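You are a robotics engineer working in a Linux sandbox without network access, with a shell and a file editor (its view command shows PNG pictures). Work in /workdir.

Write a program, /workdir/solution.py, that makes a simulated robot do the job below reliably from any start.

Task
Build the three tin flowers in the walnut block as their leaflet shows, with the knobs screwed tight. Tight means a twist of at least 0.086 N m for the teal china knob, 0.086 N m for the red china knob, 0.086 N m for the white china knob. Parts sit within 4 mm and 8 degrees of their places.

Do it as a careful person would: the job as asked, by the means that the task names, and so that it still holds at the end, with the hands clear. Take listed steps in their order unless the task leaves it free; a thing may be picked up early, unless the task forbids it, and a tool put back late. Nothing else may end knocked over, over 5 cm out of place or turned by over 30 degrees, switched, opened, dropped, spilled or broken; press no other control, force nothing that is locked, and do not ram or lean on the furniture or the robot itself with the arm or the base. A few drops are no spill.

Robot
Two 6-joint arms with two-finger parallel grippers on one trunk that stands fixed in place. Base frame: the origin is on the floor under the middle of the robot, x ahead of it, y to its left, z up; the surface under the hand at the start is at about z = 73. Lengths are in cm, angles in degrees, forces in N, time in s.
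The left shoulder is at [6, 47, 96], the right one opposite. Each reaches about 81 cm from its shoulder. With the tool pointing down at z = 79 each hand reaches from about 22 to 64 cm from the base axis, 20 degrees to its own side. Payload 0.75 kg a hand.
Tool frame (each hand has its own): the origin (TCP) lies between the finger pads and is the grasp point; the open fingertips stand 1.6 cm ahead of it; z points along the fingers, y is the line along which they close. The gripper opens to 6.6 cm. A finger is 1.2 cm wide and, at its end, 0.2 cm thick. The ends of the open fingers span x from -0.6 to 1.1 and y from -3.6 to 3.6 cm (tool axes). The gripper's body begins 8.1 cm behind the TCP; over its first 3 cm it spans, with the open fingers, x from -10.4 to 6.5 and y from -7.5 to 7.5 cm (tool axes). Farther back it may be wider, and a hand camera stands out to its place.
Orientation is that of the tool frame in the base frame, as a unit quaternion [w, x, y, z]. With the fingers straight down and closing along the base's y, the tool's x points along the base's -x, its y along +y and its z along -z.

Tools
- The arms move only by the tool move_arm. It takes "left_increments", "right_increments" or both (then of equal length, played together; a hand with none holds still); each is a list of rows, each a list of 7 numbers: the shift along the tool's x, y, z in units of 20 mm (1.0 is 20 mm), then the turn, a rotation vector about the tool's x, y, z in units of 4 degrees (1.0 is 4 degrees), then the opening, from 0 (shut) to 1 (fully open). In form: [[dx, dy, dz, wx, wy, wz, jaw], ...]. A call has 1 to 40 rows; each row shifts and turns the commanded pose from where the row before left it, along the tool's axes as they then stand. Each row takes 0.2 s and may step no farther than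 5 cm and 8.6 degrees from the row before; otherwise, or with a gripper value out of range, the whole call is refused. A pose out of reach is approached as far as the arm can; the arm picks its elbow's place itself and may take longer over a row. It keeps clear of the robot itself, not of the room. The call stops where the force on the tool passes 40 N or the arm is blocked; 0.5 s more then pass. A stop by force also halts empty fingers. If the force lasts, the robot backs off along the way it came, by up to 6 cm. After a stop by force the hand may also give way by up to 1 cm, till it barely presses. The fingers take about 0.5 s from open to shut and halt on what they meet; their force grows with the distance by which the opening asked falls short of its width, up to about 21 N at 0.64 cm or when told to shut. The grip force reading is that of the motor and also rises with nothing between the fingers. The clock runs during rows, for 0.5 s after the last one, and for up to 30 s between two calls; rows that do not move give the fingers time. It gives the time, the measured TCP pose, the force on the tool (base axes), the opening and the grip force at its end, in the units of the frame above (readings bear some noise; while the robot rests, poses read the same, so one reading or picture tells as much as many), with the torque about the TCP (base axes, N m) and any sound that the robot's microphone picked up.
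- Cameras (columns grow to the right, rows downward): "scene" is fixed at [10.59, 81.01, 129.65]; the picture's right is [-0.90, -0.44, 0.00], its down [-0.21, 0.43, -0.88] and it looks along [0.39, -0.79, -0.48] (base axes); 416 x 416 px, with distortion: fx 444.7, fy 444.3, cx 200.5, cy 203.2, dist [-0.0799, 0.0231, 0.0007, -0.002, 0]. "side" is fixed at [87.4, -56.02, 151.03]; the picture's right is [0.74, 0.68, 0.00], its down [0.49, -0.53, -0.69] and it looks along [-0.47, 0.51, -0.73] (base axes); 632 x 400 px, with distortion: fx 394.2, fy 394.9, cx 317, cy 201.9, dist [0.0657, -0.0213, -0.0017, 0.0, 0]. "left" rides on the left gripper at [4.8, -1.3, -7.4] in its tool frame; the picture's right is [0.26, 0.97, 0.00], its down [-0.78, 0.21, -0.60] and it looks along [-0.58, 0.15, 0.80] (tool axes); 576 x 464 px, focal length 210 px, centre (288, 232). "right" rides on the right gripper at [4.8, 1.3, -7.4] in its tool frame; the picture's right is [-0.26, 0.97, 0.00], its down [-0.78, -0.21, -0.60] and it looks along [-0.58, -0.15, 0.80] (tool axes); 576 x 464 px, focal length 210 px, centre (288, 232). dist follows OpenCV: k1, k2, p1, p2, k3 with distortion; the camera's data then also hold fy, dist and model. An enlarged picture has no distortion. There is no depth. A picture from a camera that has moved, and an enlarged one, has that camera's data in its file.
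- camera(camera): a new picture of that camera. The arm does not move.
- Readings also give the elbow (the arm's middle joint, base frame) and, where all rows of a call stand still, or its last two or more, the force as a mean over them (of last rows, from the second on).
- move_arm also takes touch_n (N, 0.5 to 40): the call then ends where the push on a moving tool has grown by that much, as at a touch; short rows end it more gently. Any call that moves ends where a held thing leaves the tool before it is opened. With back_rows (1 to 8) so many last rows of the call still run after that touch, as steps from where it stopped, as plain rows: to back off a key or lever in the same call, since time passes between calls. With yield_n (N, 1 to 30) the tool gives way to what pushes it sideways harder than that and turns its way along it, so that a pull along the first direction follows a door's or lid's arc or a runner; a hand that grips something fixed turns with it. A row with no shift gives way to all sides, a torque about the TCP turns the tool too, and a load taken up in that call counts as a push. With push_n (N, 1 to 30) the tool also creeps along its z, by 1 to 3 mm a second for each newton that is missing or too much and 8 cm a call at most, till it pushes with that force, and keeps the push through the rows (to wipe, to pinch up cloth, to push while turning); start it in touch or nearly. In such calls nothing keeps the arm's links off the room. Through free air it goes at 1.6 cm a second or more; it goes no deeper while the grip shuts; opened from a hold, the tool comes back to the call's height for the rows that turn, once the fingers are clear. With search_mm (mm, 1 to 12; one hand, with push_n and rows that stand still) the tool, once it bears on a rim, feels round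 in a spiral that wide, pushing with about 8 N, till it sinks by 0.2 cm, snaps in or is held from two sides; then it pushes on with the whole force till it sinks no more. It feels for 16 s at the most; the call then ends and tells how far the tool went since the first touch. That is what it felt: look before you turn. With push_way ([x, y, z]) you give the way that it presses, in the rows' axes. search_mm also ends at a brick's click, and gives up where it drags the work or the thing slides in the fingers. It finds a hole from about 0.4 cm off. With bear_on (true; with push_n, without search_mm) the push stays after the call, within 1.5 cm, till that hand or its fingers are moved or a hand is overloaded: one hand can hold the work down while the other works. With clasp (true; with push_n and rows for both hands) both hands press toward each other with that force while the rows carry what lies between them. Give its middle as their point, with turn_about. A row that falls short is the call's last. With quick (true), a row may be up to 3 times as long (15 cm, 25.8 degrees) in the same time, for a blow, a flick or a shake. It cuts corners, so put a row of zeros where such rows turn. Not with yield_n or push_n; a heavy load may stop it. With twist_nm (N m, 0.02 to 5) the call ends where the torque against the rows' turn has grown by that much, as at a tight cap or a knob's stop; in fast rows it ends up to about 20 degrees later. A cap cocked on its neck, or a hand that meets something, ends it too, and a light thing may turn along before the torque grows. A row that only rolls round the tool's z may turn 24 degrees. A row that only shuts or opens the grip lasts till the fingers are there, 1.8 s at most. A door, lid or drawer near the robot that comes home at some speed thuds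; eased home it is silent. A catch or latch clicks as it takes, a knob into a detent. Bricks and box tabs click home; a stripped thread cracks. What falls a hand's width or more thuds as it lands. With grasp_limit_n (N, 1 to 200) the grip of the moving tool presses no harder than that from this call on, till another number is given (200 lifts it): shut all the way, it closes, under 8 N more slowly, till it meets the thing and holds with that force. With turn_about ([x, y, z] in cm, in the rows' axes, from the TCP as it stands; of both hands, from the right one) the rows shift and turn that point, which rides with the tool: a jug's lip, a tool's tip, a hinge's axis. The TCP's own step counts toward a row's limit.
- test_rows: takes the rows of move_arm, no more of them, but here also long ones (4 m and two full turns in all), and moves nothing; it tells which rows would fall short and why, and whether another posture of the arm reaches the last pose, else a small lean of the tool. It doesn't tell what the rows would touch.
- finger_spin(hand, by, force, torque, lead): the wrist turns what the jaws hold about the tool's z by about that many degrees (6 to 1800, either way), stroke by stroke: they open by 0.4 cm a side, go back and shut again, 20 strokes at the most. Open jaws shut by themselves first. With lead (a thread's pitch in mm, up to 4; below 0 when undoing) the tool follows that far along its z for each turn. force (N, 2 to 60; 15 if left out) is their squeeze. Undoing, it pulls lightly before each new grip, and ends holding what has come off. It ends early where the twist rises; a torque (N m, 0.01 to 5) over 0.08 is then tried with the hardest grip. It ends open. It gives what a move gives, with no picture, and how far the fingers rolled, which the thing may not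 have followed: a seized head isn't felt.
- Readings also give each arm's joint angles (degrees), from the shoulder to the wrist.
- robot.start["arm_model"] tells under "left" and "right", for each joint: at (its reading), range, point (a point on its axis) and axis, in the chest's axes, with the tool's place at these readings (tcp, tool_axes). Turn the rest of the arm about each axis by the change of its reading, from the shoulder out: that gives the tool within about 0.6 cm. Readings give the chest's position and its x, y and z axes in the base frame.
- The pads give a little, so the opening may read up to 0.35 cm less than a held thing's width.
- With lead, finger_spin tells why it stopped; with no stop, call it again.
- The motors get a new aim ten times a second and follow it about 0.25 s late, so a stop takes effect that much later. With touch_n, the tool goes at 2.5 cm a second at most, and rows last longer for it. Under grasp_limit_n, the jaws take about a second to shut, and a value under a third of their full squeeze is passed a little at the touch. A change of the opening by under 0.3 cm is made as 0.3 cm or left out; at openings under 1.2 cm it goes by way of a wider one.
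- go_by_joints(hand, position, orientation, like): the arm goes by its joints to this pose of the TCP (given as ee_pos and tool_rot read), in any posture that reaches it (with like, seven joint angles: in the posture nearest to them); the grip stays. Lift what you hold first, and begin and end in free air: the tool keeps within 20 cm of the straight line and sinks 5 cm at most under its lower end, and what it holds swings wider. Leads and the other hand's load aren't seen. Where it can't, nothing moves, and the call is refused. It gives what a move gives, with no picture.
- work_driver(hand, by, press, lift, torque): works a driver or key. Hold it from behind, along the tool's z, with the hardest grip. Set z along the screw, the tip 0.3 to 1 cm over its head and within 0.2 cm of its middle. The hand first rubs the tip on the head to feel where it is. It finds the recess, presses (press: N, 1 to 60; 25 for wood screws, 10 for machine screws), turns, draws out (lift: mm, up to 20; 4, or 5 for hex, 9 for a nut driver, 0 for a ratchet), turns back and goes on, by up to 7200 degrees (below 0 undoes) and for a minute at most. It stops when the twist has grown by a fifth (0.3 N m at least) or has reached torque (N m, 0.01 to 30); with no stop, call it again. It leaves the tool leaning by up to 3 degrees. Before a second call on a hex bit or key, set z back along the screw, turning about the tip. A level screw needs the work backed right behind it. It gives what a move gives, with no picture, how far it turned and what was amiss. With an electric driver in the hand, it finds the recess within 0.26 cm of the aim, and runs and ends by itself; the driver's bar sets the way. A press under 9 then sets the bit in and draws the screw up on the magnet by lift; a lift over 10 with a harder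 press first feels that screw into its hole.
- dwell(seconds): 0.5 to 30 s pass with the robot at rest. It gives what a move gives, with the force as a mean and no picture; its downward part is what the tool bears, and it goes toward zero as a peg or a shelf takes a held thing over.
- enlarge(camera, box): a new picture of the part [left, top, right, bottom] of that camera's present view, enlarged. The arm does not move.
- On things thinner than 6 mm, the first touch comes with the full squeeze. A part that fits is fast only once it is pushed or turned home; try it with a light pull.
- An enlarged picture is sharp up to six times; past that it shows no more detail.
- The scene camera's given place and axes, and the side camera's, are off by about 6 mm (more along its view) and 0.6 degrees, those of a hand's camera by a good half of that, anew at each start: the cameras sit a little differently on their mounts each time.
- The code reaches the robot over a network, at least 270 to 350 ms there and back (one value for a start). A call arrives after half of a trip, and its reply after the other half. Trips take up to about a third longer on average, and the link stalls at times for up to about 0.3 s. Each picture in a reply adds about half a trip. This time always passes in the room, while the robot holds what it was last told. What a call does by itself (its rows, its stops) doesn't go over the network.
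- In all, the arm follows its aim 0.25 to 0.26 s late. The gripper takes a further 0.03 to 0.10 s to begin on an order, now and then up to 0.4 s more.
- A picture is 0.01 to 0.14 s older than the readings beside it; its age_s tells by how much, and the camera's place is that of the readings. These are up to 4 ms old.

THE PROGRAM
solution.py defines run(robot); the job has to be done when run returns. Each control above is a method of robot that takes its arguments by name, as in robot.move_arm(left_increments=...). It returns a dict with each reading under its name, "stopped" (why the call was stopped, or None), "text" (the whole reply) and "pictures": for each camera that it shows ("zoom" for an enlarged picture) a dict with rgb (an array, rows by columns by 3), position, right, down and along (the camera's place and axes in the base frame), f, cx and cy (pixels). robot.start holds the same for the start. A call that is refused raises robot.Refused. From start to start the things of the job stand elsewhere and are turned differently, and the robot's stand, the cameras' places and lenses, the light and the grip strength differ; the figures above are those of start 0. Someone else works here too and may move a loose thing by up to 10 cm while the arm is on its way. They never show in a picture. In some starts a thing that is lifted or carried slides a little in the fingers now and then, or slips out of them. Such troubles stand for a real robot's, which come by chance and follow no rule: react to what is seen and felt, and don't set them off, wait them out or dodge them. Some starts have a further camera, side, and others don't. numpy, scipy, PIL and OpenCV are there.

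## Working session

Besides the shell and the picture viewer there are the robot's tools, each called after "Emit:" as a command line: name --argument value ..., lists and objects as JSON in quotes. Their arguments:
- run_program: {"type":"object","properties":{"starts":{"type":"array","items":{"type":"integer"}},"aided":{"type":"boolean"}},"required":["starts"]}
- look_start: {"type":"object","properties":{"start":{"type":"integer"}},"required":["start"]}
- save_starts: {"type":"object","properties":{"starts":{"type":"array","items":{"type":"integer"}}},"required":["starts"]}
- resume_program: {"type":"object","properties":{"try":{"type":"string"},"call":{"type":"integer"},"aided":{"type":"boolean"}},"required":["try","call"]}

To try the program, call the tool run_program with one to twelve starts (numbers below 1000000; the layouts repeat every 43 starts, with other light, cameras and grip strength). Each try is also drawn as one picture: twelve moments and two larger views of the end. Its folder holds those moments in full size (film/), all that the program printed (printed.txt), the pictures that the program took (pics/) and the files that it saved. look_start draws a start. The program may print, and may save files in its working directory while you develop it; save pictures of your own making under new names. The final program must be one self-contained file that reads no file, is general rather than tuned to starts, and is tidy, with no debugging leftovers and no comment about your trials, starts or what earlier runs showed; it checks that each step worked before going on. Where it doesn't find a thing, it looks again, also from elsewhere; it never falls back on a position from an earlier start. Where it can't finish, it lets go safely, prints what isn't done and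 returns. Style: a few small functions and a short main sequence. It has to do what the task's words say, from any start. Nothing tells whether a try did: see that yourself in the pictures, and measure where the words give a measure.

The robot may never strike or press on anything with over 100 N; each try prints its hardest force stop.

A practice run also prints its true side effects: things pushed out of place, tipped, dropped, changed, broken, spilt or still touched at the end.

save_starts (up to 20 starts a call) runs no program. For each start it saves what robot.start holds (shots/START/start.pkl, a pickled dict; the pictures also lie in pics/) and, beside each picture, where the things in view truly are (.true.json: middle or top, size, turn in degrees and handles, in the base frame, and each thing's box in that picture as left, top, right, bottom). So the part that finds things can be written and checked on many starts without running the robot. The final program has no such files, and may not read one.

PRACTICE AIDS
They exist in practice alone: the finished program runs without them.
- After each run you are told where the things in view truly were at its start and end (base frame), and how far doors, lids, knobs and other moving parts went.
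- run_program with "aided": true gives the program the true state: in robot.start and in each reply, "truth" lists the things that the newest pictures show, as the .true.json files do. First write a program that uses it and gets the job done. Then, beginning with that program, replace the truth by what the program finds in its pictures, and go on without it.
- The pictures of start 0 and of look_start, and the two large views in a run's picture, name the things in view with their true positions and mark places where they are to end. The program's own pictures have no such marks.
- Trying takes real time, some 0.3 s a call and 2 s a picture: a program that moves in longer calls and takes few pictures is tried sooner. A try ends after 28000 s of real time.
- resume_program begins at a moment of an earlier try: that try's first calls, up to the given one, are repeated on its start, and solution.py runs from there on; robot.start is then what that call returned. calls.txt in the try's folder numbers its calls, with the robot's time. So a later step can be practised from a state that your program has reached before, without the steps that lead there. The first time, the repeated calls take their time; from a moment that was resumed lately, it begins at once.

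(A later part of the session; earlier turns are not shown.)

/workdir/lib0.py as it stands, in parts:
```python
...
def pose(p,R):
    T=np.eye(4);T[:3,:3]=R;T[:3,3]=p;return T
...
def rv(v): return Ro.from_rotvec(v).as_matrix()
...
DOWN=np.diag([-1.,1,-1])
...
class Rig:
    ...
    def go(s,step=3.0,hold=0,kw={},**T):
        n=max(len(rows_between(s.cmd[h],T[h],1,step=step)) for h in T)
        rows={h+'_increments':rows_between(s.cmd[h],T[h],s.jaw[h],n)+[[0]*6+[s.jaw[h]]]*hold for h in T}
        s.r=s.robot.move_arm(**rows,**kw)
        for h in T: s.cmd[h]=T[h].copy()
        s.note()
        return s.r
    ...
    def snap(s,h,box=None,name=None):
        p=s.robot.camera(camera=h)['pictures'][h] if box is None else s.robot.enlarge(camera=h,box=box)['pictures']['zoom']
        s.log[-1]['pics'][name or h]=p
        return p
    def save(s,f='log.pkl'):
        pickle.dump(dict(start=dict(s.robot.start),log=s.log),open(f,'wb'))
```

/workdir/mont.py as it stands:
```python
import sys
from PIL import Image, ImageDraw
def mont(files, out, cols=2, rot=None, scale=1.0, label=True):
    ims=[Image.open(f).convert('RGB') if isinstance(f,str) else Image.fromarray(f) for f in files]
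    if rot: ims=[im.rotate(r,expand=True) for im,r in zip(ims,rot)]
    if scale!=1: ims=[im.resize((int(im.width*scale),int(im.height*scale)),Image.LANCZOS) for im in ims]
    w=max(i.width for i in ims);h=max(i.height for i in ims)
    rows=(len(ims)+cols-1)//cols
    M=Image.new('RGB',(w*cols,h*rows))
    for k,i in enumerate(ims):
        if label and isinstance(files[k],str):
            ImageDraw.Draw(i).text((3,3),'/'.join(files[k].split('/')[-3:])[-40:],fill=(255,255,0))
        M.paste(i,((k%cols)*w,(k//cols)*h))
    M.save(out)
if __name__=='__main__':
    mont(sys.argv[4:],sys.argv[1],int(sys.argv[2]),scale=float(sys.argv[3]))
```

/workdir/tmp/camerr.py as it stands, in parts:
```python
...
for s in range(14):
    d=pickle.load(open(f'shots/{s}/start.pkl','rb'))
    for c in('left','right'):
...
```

View /workdir/tmp/a.png

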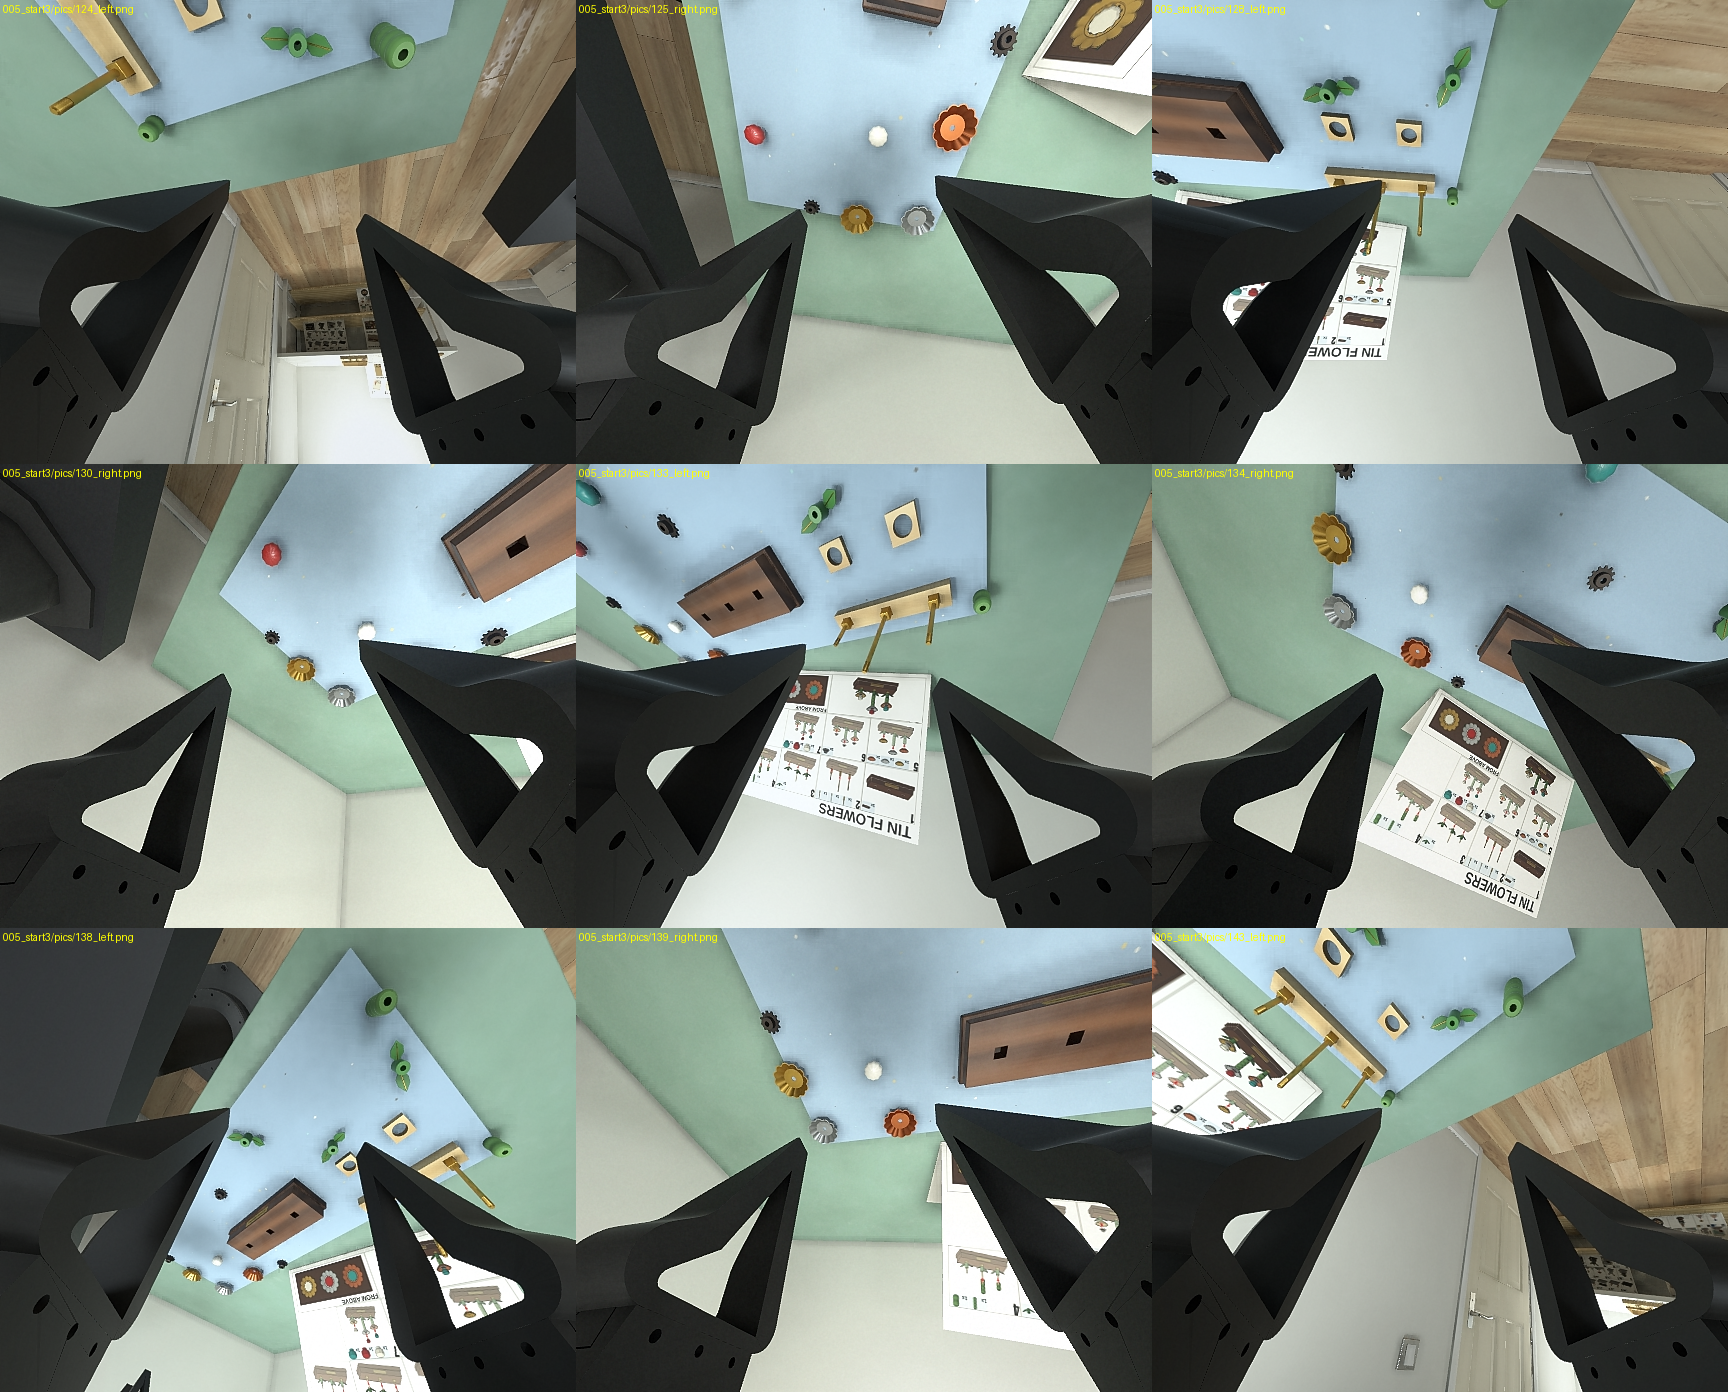

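```bash
cd /workdir && python3 -c "
from mont import mont
mont([f'shots/{s}/right.png' for s in range(28)],'tmp/a.png',7,scale=0.48)
"
```

```text
(no output)
```

View /workdir/tmp/a.png

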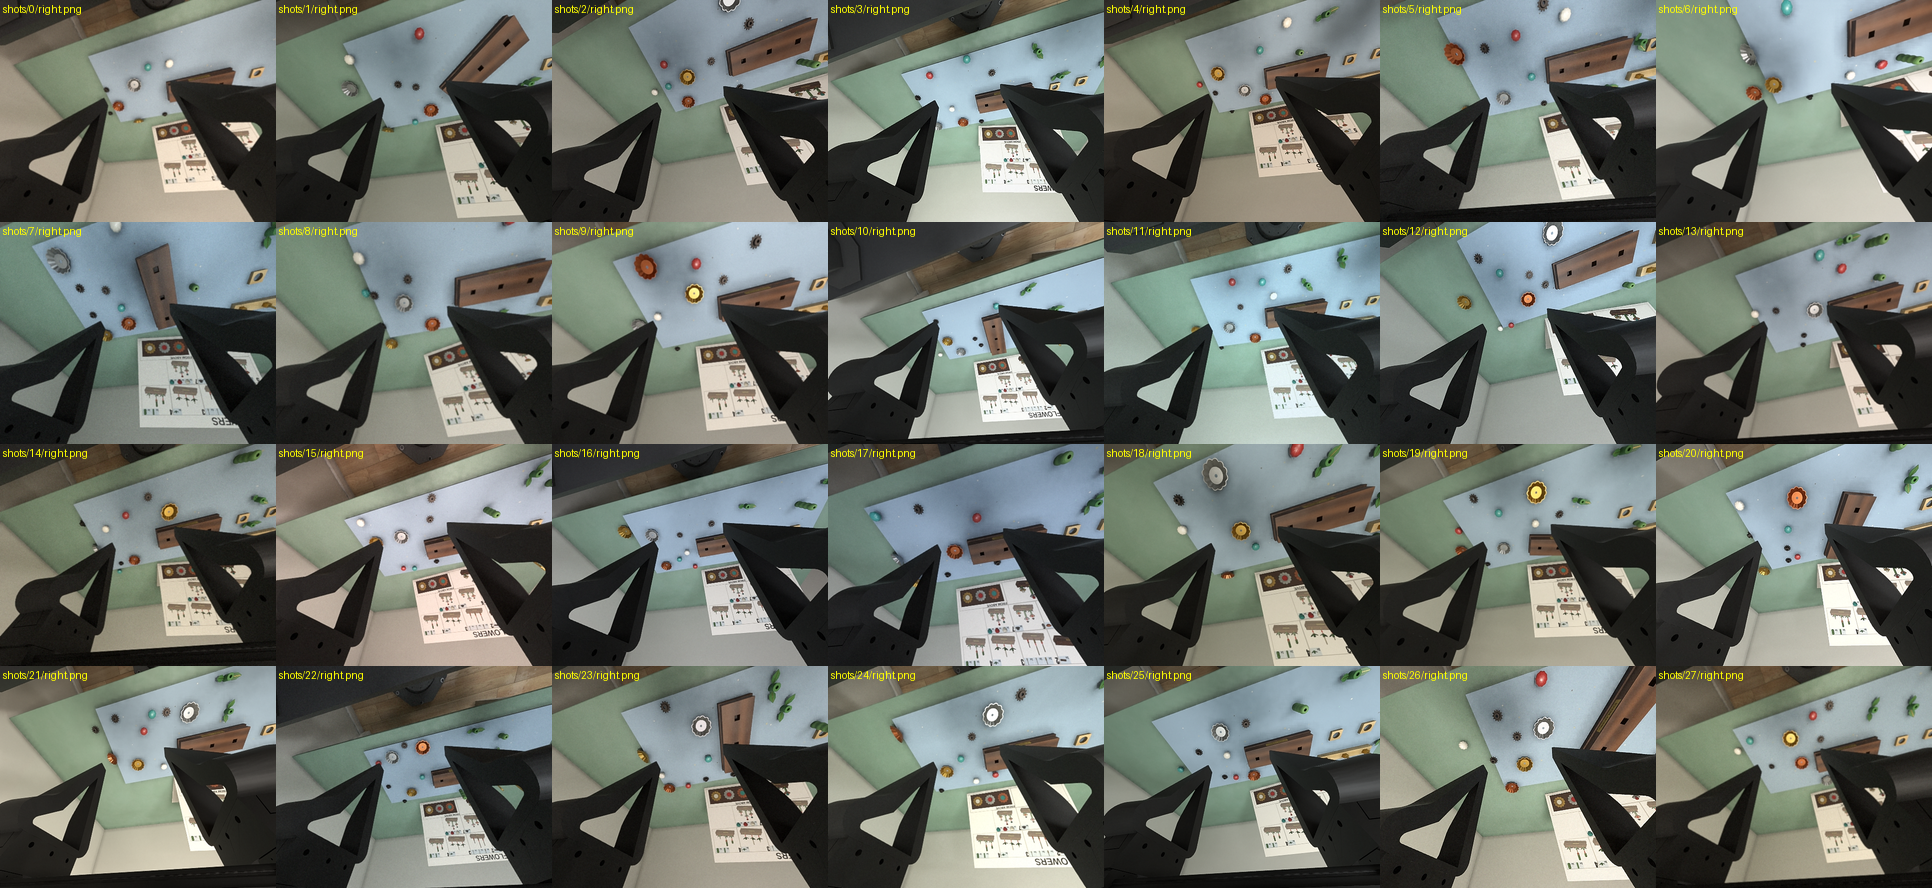

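```bash
cd /workdir && cat > vis0.py <<'EOF'
from lib0 import *
import cv2
from scipy.optimize import least_squares
from scipy import ndimage as ndi
def campose(p): 
    return pose(p['position'],Ro.from_matrix(np.stack([p['right'],p['down'],p['along']],1)).as_matrix())
def proj(p,X,T=None):
    T=campose(p) if T is None else T
    q=(np.asarray(X)-T[:3,3])@T[:3,:3]
    x=q[...,:2]/np.maximum(q[...,2:],1e-3)
    if 'dist' in p:
        k1,k2,p1,p2,k3=p['dist'];a,b=x[...,0],x[...,1];r=a*a+b*b;g=1+k1*r+k2*r*r+k3*r**3
        x=np.stack([a*g+2*p1*a*b+p2*(r+2*a*a),b*g+p1*(r+2*b*b)+2*p2*a*b],-1)
    return x*[p['f'],p.get('fy',p['f'])]+[p['cx'],p['cy']]
def ortho(p,z,x0,x1,y0,y1,s=8,T=None):
    xs=np.arange(x1,x0,-1/s);ys=np.arange(y1,y0,-1/s)
    X=np.stack([*np.meshgrid(xs,ys,indexing='ij'),np.full((len(xs),len(ys)),z)],-1)
    u=proj(p,X,T).astype(np.float32)
    return cv2.remap(p['rgb'],u[...,0]-.5,u[...,1]-.5,cv2.INTER_LINEAR)
EOF
python3 - <<'EOF'
from vis0 import *
from mont import mont
ims=[]
for s,c in((0,'side'),(3,'side'),(3,'scene'),(2,'side')):
    d=pickle.load(open(f'shots/{s}/start.pkl','rb'))
    im=ortho(d['pictures'][c],74.2,15,95,-60,60,s=7).copy()
    for x in range(20,95,10): cv2.line(im,(0,(95-x)*7),(20,(95-x)*7),(255,0,0));cv2.putText(im,str(x),(22,(95-x)*7+4),0,.4,(255,0,0))
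    for y in range(-50,60,10): cv2.line(im,((60-y)*7,540),((60-y)*7,560),(255,0,0));cv2.putText(im,str(y),((60-y)*7-8,535),0,.4,(255,0,0))
    ims.append(im)
mont(ims,'tmp/a.png',2)
EOF
```

```text
(no output)
```

View /workdir/tmp/a.png

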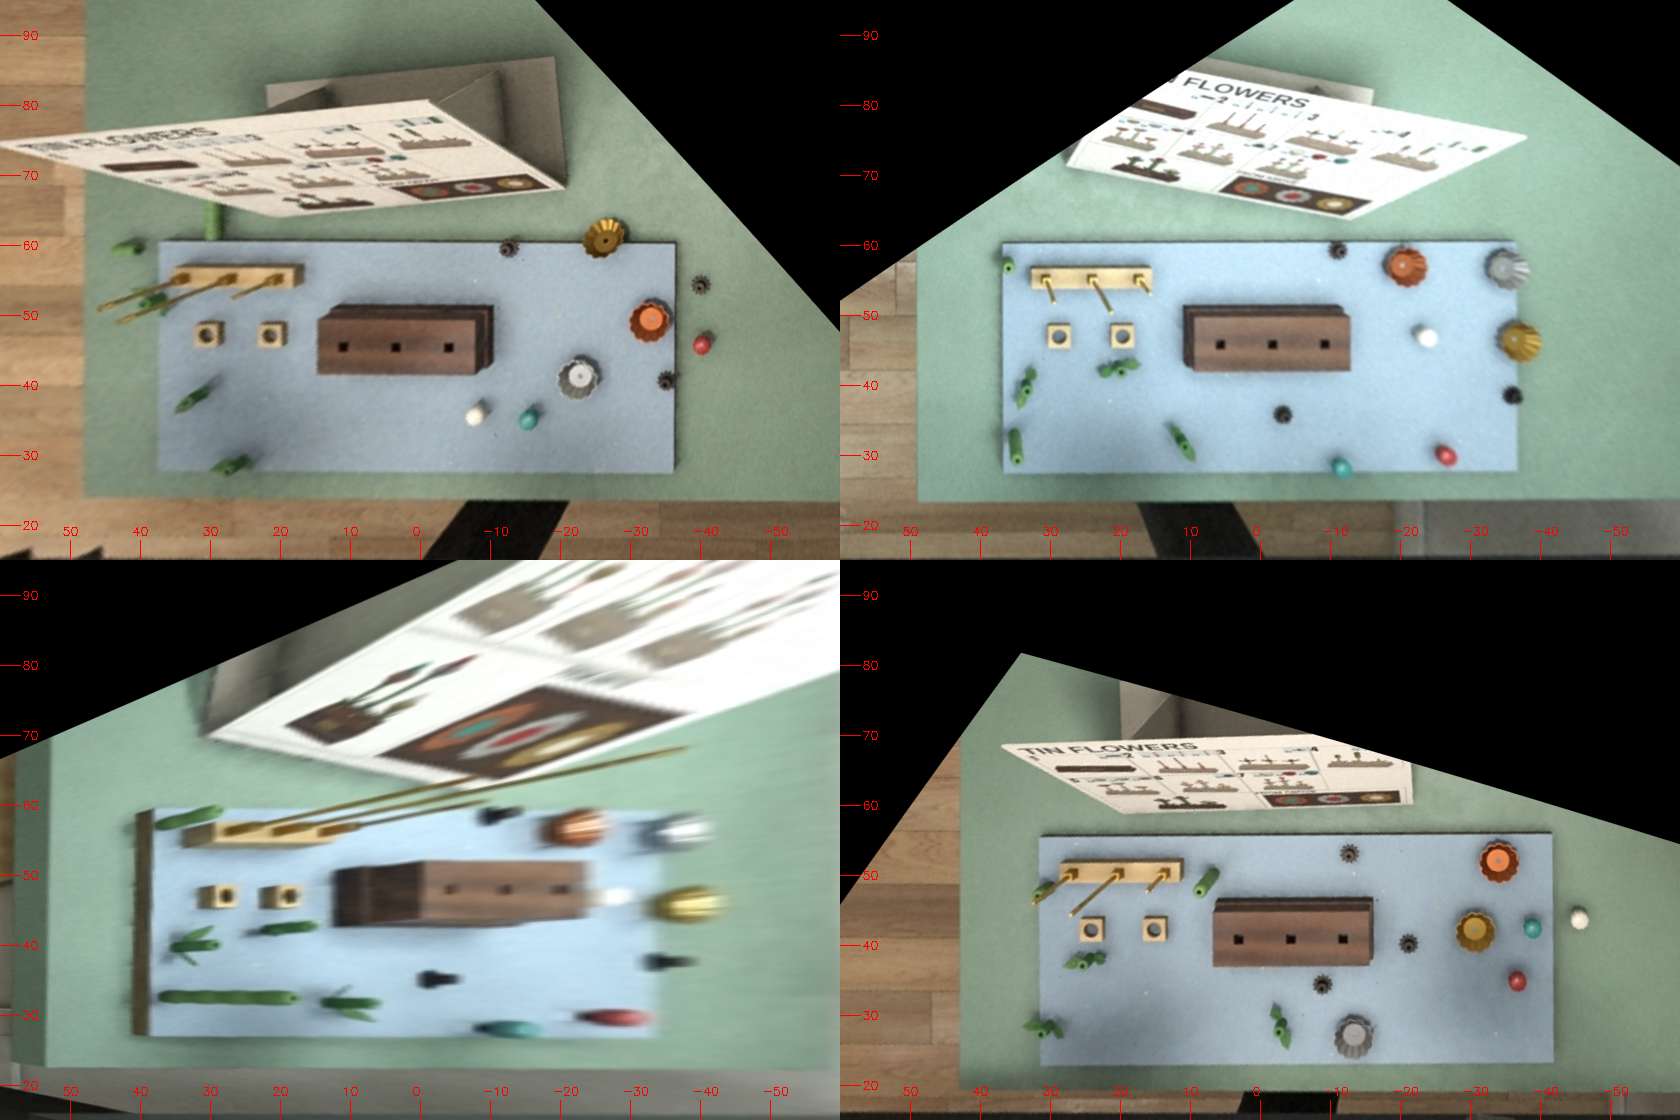

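```bash
cd /workdir
cat >> lib0.py <<'EOF'
def tool(az=0,tilt=0,spin=0):
    return rv([0,0,np.radians(az)])@DOWN@rv([0,-np.radians(tilt),0])@rv([0,0,np.radians(spin)])
def zoom_at(g,h,X,half,name):
    p=g.snap(h,name=name+'_full')
    q=(np.array(X)-p['position'])@np.stack([p['right'],p['down'],p['along']],1)
    u=q[:2]/q[2]*p['f']+[p['cx'],p['cy']];w=max(48,half/q[2]*p['f']);hh=w*464/576
    u=np.clip(u,[w,hh],[576-w,464-hh])
    return g.snap(h,[int(u[0]-w),int(u[1]-hh),int(u[0]+w),int(u[1]+hh)],name)
EOF
cat > solution.py <<'EOF'
import sys; sys.path.insert(0,'/workdir')
from lib0 import *
def run(robot):
    g=Rig(robot)
    # leaflet close-ups
    g.go(left=pose([48,14,93],tool(-5,35)),right=pose([36,-30,100],tool(0,0)),hold=2)
    g.snap('left')
    for i,(u,v) in enumerate([(a,b) for b in (20,100,180) for a in (90,190,290)]):
        g.snap('left',[u,v,u+115,v+93],'l%d'%i)
    g.go(left=pose([36,30,100],tool(0,0)),right=pose([48,-8,93],tool(5,35)),hold=2)
    g.snap('right')
    for i,(u,v) in enumerate([(a,b) for b in (20,100,180) for a in (170,270,370)]):
        g.snap('right',[u,v,u+115,v+93],'r%d'%i)
    # the left gripper seen by the right camera
    for k,(az,jaw) in enumerate([(0,1),(0,0),(-90,0),(-90,1),(-45,0.4),(-130,0.4)]):
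        g.jaw['left']=jaw
        g.go(left=pose([36,10,95],tool(az,0)),right=pose([36,-10,97],tool(90,50)),hold=4)
        zoom_at(g,'right',[36,10,101],13,'grip%d'%k)
        zoom_at(g,'right',[36,10,95],4,'tip%d'%k)
        g.snap('left')
    g.go(right=pose([36,-30,100],tool(0,0)))
    g.jaw['left']=0.7
    g.go(left=pose([46,15,90],tool(-90,25)))
    g.go(left=pose([46,14,78],tool(-90,25)),hold=2)
    g.snap('left')
    r=g.go(left=pose([44,3,78],tool(-90,25)),step=0.5);print(r['text'])
    g.snap('left')
    g.go(left=pose([44,6,78],tool(-90,25)))
    g.go(left=pose([40,15,95],tool(-90,25)))
    g.save()
EOF
```

```text
(no output)
```

Emit:
run_program --starts '[3]'

```text
start 3: the program ran to its end; ended at 70 s after 66 calls; force stops 0; side effects: none; picture: runs/006_start3/film.png
truly, at the start (base frame, cm): walnut block middle [47.5, 0.0, 76.1], turned -90.0 degrees; middle stem middle [56.0, 31.0, 79.7], turned -90.0 degrees; leaf sleeve middle [43.0, 20.5, 75.3], turned 106.0 degrees; short green spindle middle [57.9, 36.3, 75.8], turned 104.0 degrees; copper tart tin middle [57.2, -20.4, 74.8], turned -151.0 degrees; dark pinion middle [35.9, -3.1, 74.8], turned -168.0 degrees; tall stem middle [56.0, 24.5, 81.3], turned -90.0 degrees; leaf sleeve middle [40.4, 33.7, 75.3], turned 157.0 degrees; long green spindle middle [33.3, 35.4, 77.4], turned -15.0 degrees; silver tart tin middle [56.7, -34.9, 74.8], turned -32.0 degrees; dark pinion middle [59.4, -11.1, 74.8], turned 89.0 degrees; short stem middle [56.0, 18.0, 78.1], turned -90.0 degrees; leaf sleeve middle [32.5, 11.6, 75.3], turned 33.0 degrees; brass tart tin middle [46.5, -36.5, 74.8], turned -95.0 degrees; dark pinion middle [38.5, -36.1, 74.8], turned 104.0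 degrees; teal china knob middle [28.9, -10.9, 75.3], turned 10.0 degrees
truly, at the end (base frame, cm): walnut block middle [47.6, -8.4, 76.1], turned -89.0 degrees; middle stem middle [56.0, 31.0, 79.7], turned -90.0 degrees; leaf sleeve middle [43.0, 20.5, 75.3], turned 106.0 degrees; short green spindle middle [57.9, 36.3, 75.8], turned 104.0 degrees; copper tart tin middle [57.2, -20.4, 74.8], turned -151.0 degrees; dark pinion middle [35.9, -3.1, 74.8], turned -168.0 degrees; tall stem middle [56.0, 24.5, 81.3], turned -90.0 degrees; leaf sleeve middle [40.4, 33.7, 75.3], turned 157.0 degrees; long green spindle middle [33.3, 35.4, 77.4], turned -15.0 degrees; silver tart tin middle [56.7, -34.9, 74.8], turned -32.0 degrees; dark pinion middle [59.4, -11.1, 74.8], turned 89.0 degrees; short stem middle [56.0, 18.0, 78.1], turned -90.0 degrees; leaf sleeve middle [32.5, 11.6, 75.3], turned 33.0 degrees; brass tart tin middle [46.5, -36.5, 74.8], turned -95.0 degrees; dark pinion middle [38.5, -36.1, 74.8], turned 104.0 degrees; teal china knob middle [28.9, -10.9, 75.3], turned 10.0 degrees
t: 65.8
left_ee_pos: [44.44, 3.88, 78.2]
left_tool_rot: [0.151, 0.686, 0.696, -0.151]
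left_force: [-16.0, 18.1, 4.7]
left_torque: [-0.11, -0.24, 0.19]
left_grip_width: 4.6
left_finger_force: 0.1
left_joint angles: [42.2, 47.5, 0.0, 73.7, 25.9, 44.6, -63.3]
left_elbow: [25.41, 29.39, 111.9]
right_ee_pos: [35.81, -29.93, 100.21]
right_tool_rot: [0.003, -0.004, 1.0, 0.007]
right_force: [-4.7, -2.5, -1.3]
right_torque: [0.15, -0.11, 0.04]
right_grip_width: 6.6
right_finger_force: 0.1
right_joint angles: [29.5, -2.3, 0.0, 103.9, 0.6, 77.8, 28.8]
right_elbow: [10.09, -44.7, 126.21]
left joints allow a turn about the tool's z of: [110.0, -240.0]
chest position: [-0.01, -0.0, 96.0]
chest axes: [[1.0, 0.0, 0.0], [0.0, 1.0, -0.0001], [0.0, 0.0001, 1.0]]
```

```bash
cd /workdir
python3 - <<'EOF'
from vis0 import *
from mont import mont
D=pickle.load(open('runs/006_start3/log.pkl','rb'))
P={}
for e in D['log']:
    for k,p in e['pics'].items(): P.setdefault(k,p)
mont([P[k]['rgb'][::-1,::-1] for k in ['left','l8','l7','l5','l4','l2','l1','right','r7']],'tmp/a.png',3)
mont([P[k]['rgb'][::-1,::-1] for k in ['r8','r6','r5','r4','r3','r2','r1','r0','l0']],'tmp/b.png',3)
mont([P[k+str(i)]['rgb'][::-1,::-1] for k in ('grip','tip') for i in range(6)],'tmp/c.png',4,scale=0.8)
EOF
```

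```text
(no output)
```

View /workdir/tmp/a.png

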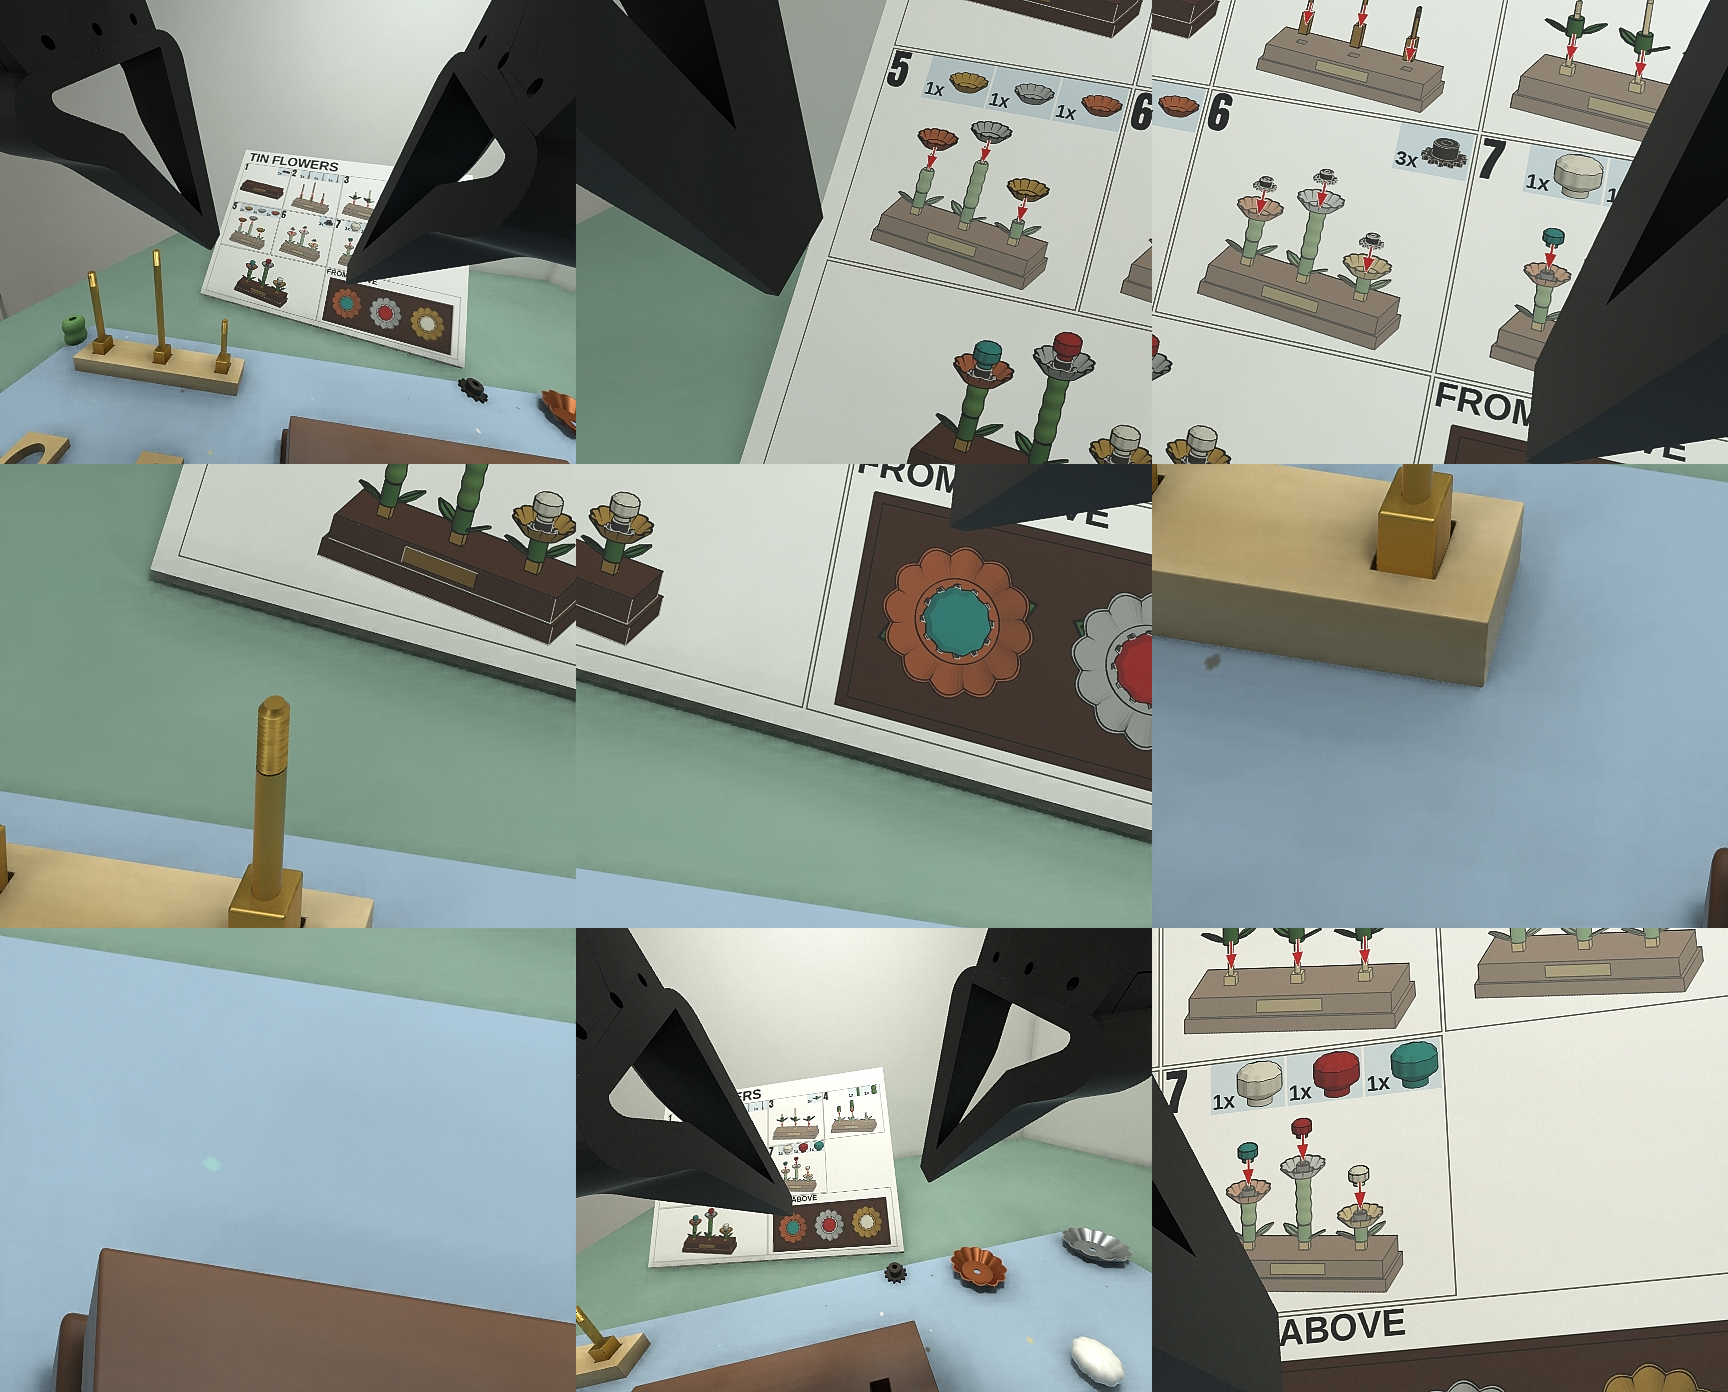

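View /workdir/tmp/c.png

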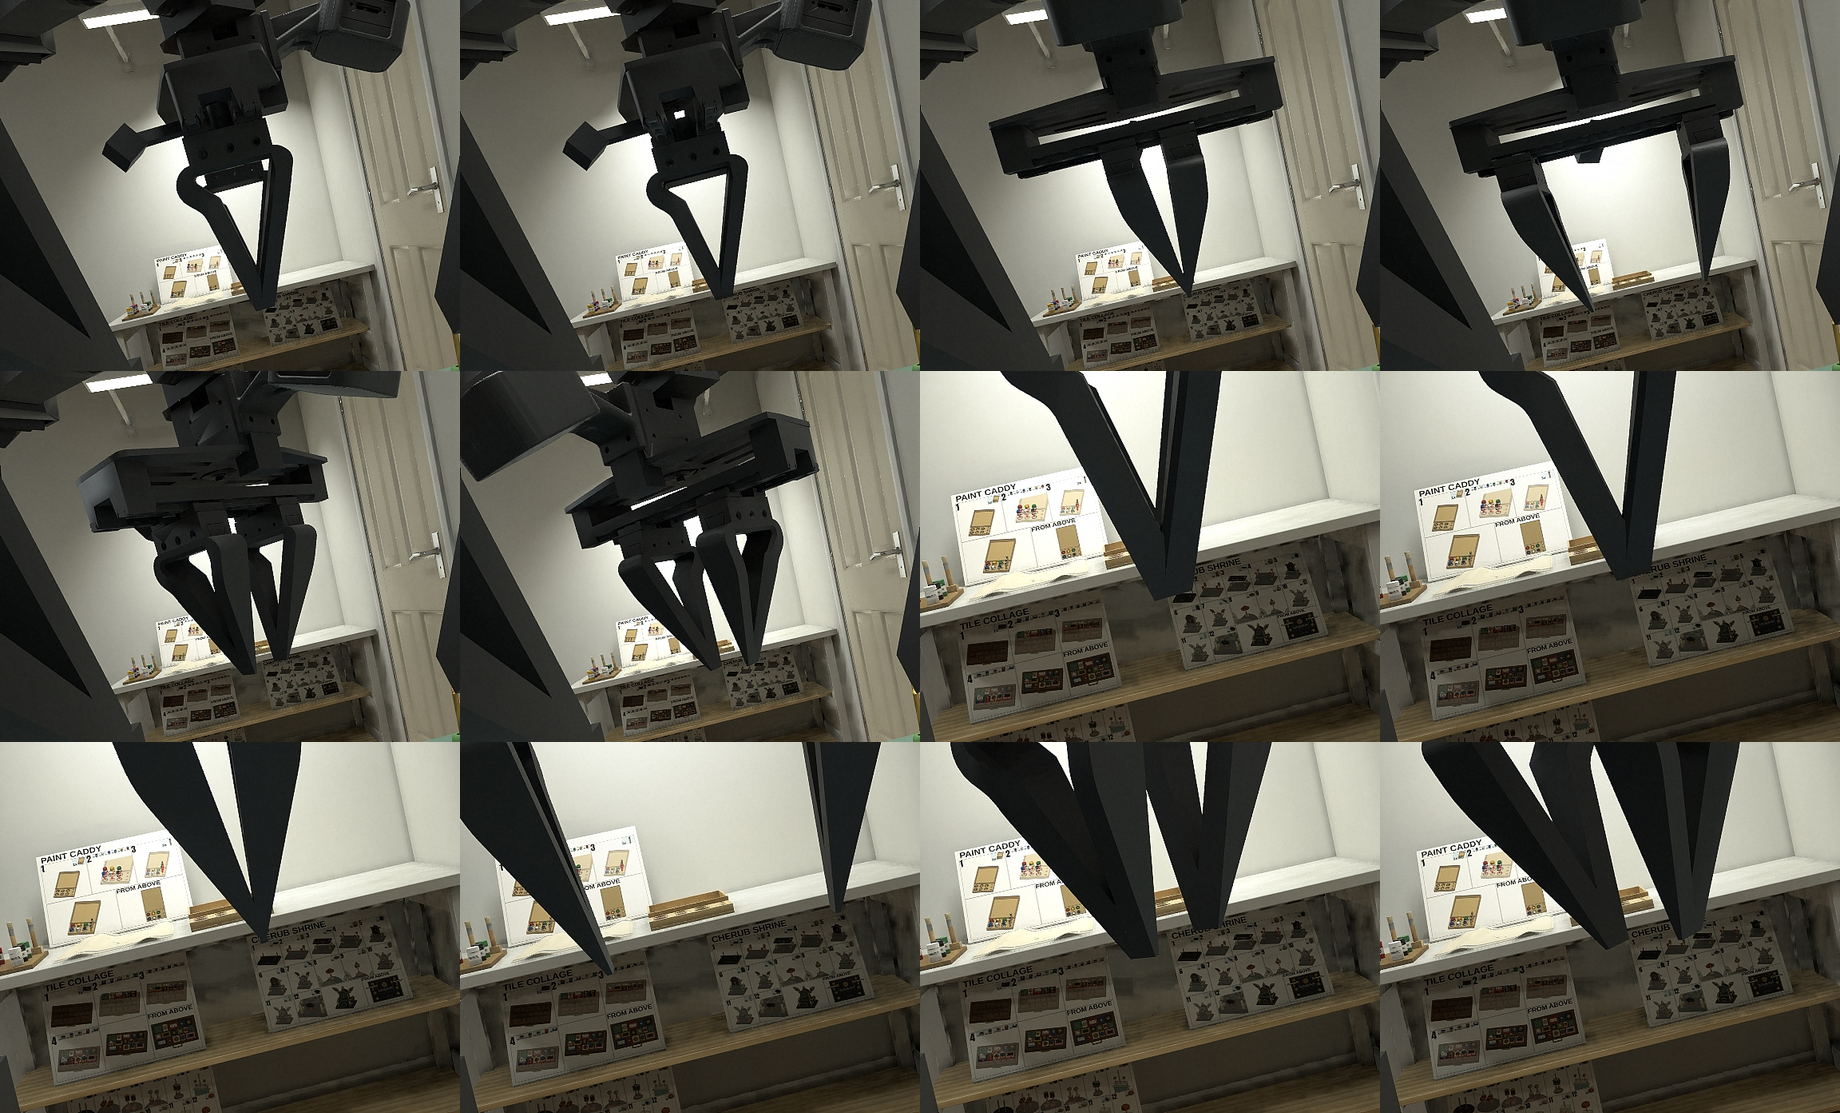

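```bash
cd /workdir && python3 - <<'EOF'
from vis0 import *
from mont import mont
D=pickle.load(open('runs/006_start3/log.pkl','rb'))
P={}
for e in D['log']:
    for k,p in e['pics'].items(): P.setdefault(k,p)
# stitch the right camera's zooms
ref=dict(P['right']);S=6
U,V=np.meshgrid(np.arange(240*S,400*S)/S,np.arange(140*S,215*S)/S)
out=np.zeros(U.shape+(3,),np.uint8)
for k in ['r%d'%i for i in range(9)]:
    p=P[k];u=((U-288)/ref['f']*p['f']+p['cx']-.5).astype('f4');v=((V-232)/ref['f']*p['f']+p['cy']-.5).astype('f4')
    m=(u>2)&(u<573)&(v>2)&(v<461)
    out[m]=cv2.remap(p['rgb'],u,v,cv2.INTER_CUBIC)[m]
cv2.imwrite('tmp/a.png',cv2.resize(out[::-1,::-1,::-1],None,fx=1.8,fy=1.8,interpolation=cv2.INTER_CUBIC))
EOF
```

```text
(no output)
```

View /workdir/tmp/a.png

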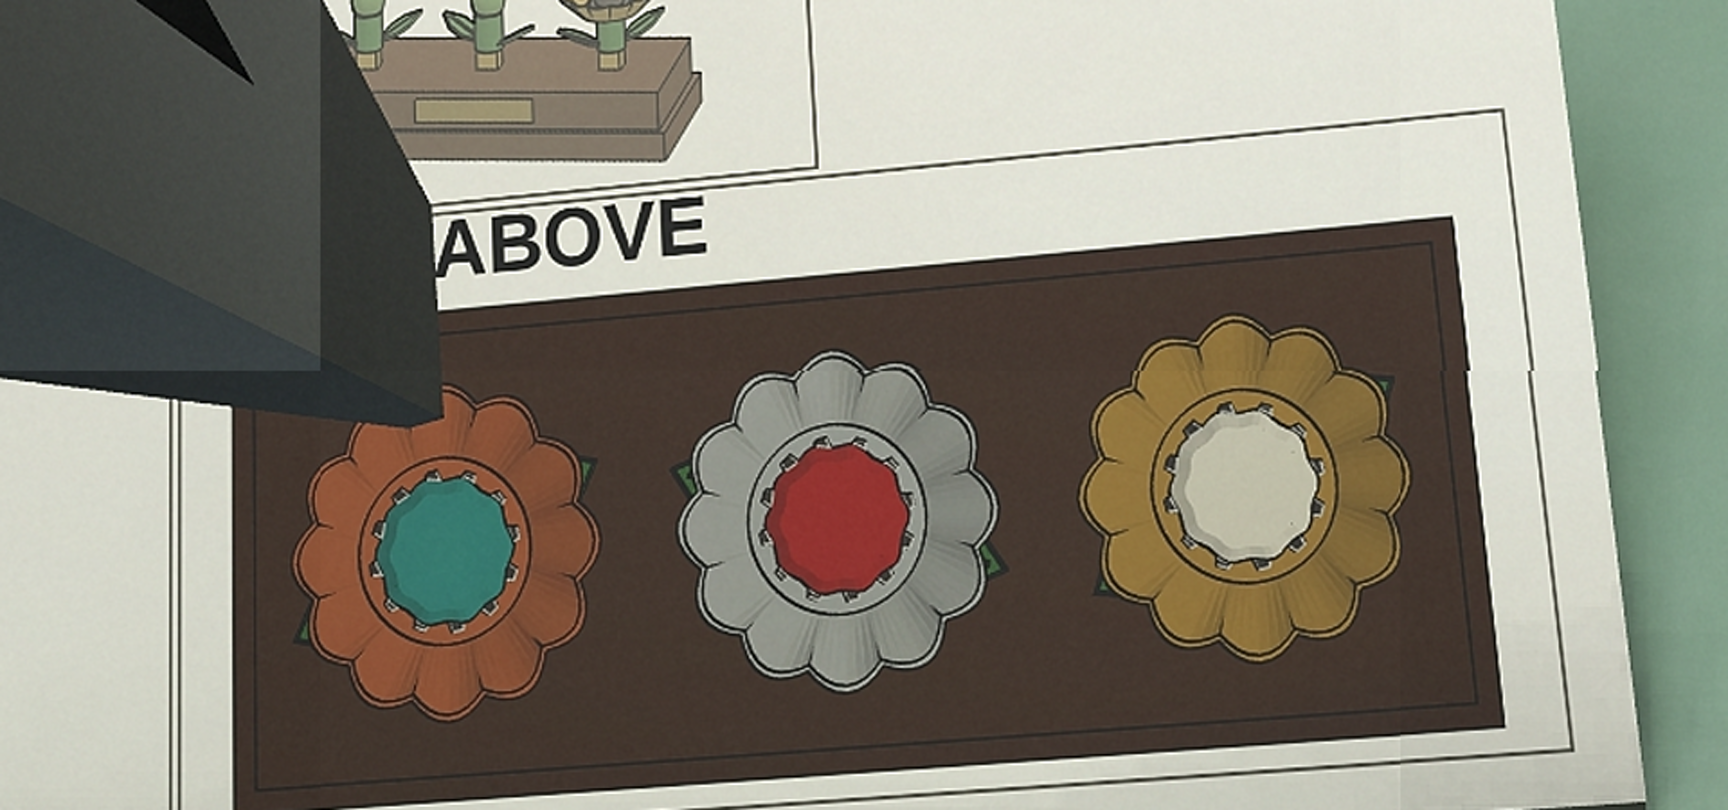

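```bash
cd /workdir && python3 - <<'EOF'
import numpy as np,cv2
# panel: three corners seen + flower centres; fit the homography with spacing unknown
from scipy.optimize import least_squares
img=dict(TR=(1452,217),BR=(1504,726),BL=(235,811),c0=(444,551),c1=(837,519),c2=(1244,486))
def f(v):
    H=np.append(v[:8],1).reshape(3,3);s=v[8]
    W=dict(TR=(11.2,4.2),BR=(11.2,-4.2),BL=(-11.2,-4.2),c0=(-s,0),c1=(0,0),c2=(s,0))
    return np.concatenate([cv2.perspectiveTransform(np.array([[W[k]]],float),H)[0,0]-img[k] for k in img])
r=least_squares(f,[57,0,837,-4,-60,519,0,0,7]);print(r.x[8],np.abs(r.fun).max())
Hi=np.linalg.inv(np.append(r.x[:8],1).reshape(3,3))
B=lambda p:cv2.perspectiveTransform(np.array([[p]],float),Hi)[0,0]
for a,b in(((597,458),(294,645)),((1008,574),(669,467)),((1394,376),(1094,597))):
    d=B(a)-B(b);print(np.degrees(np.arctan2(d[1],d[0])),np.linalg.norm(d))
print('top corner',B((1432,242)),B((1477,703)),B((256,790)),'tin r',B((998,508)),B((833,349)),'floor r',B((926,513)),'knob',B((908,515)),'pinion',B((912,497)))
EOF
```

```text
7.205607303042795 0.9462647750643782
26.01669208750894 6.402454623555316
-20.816432260115615 6.3968525581105
30.819544218443117 6.374109308066946
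top corner [10.81026315  3.81911129] [10.79297577 -3.80895256] [-10.80845305  -3.85454606] tin r [ 2.8919334  -0.04085188] [0.10821918 2.91246783] floor r [ 1.61183515 -0.02749733] knob [ 1.28955873 -0.03679447] pinion [1.37962828 0.26170566]
```

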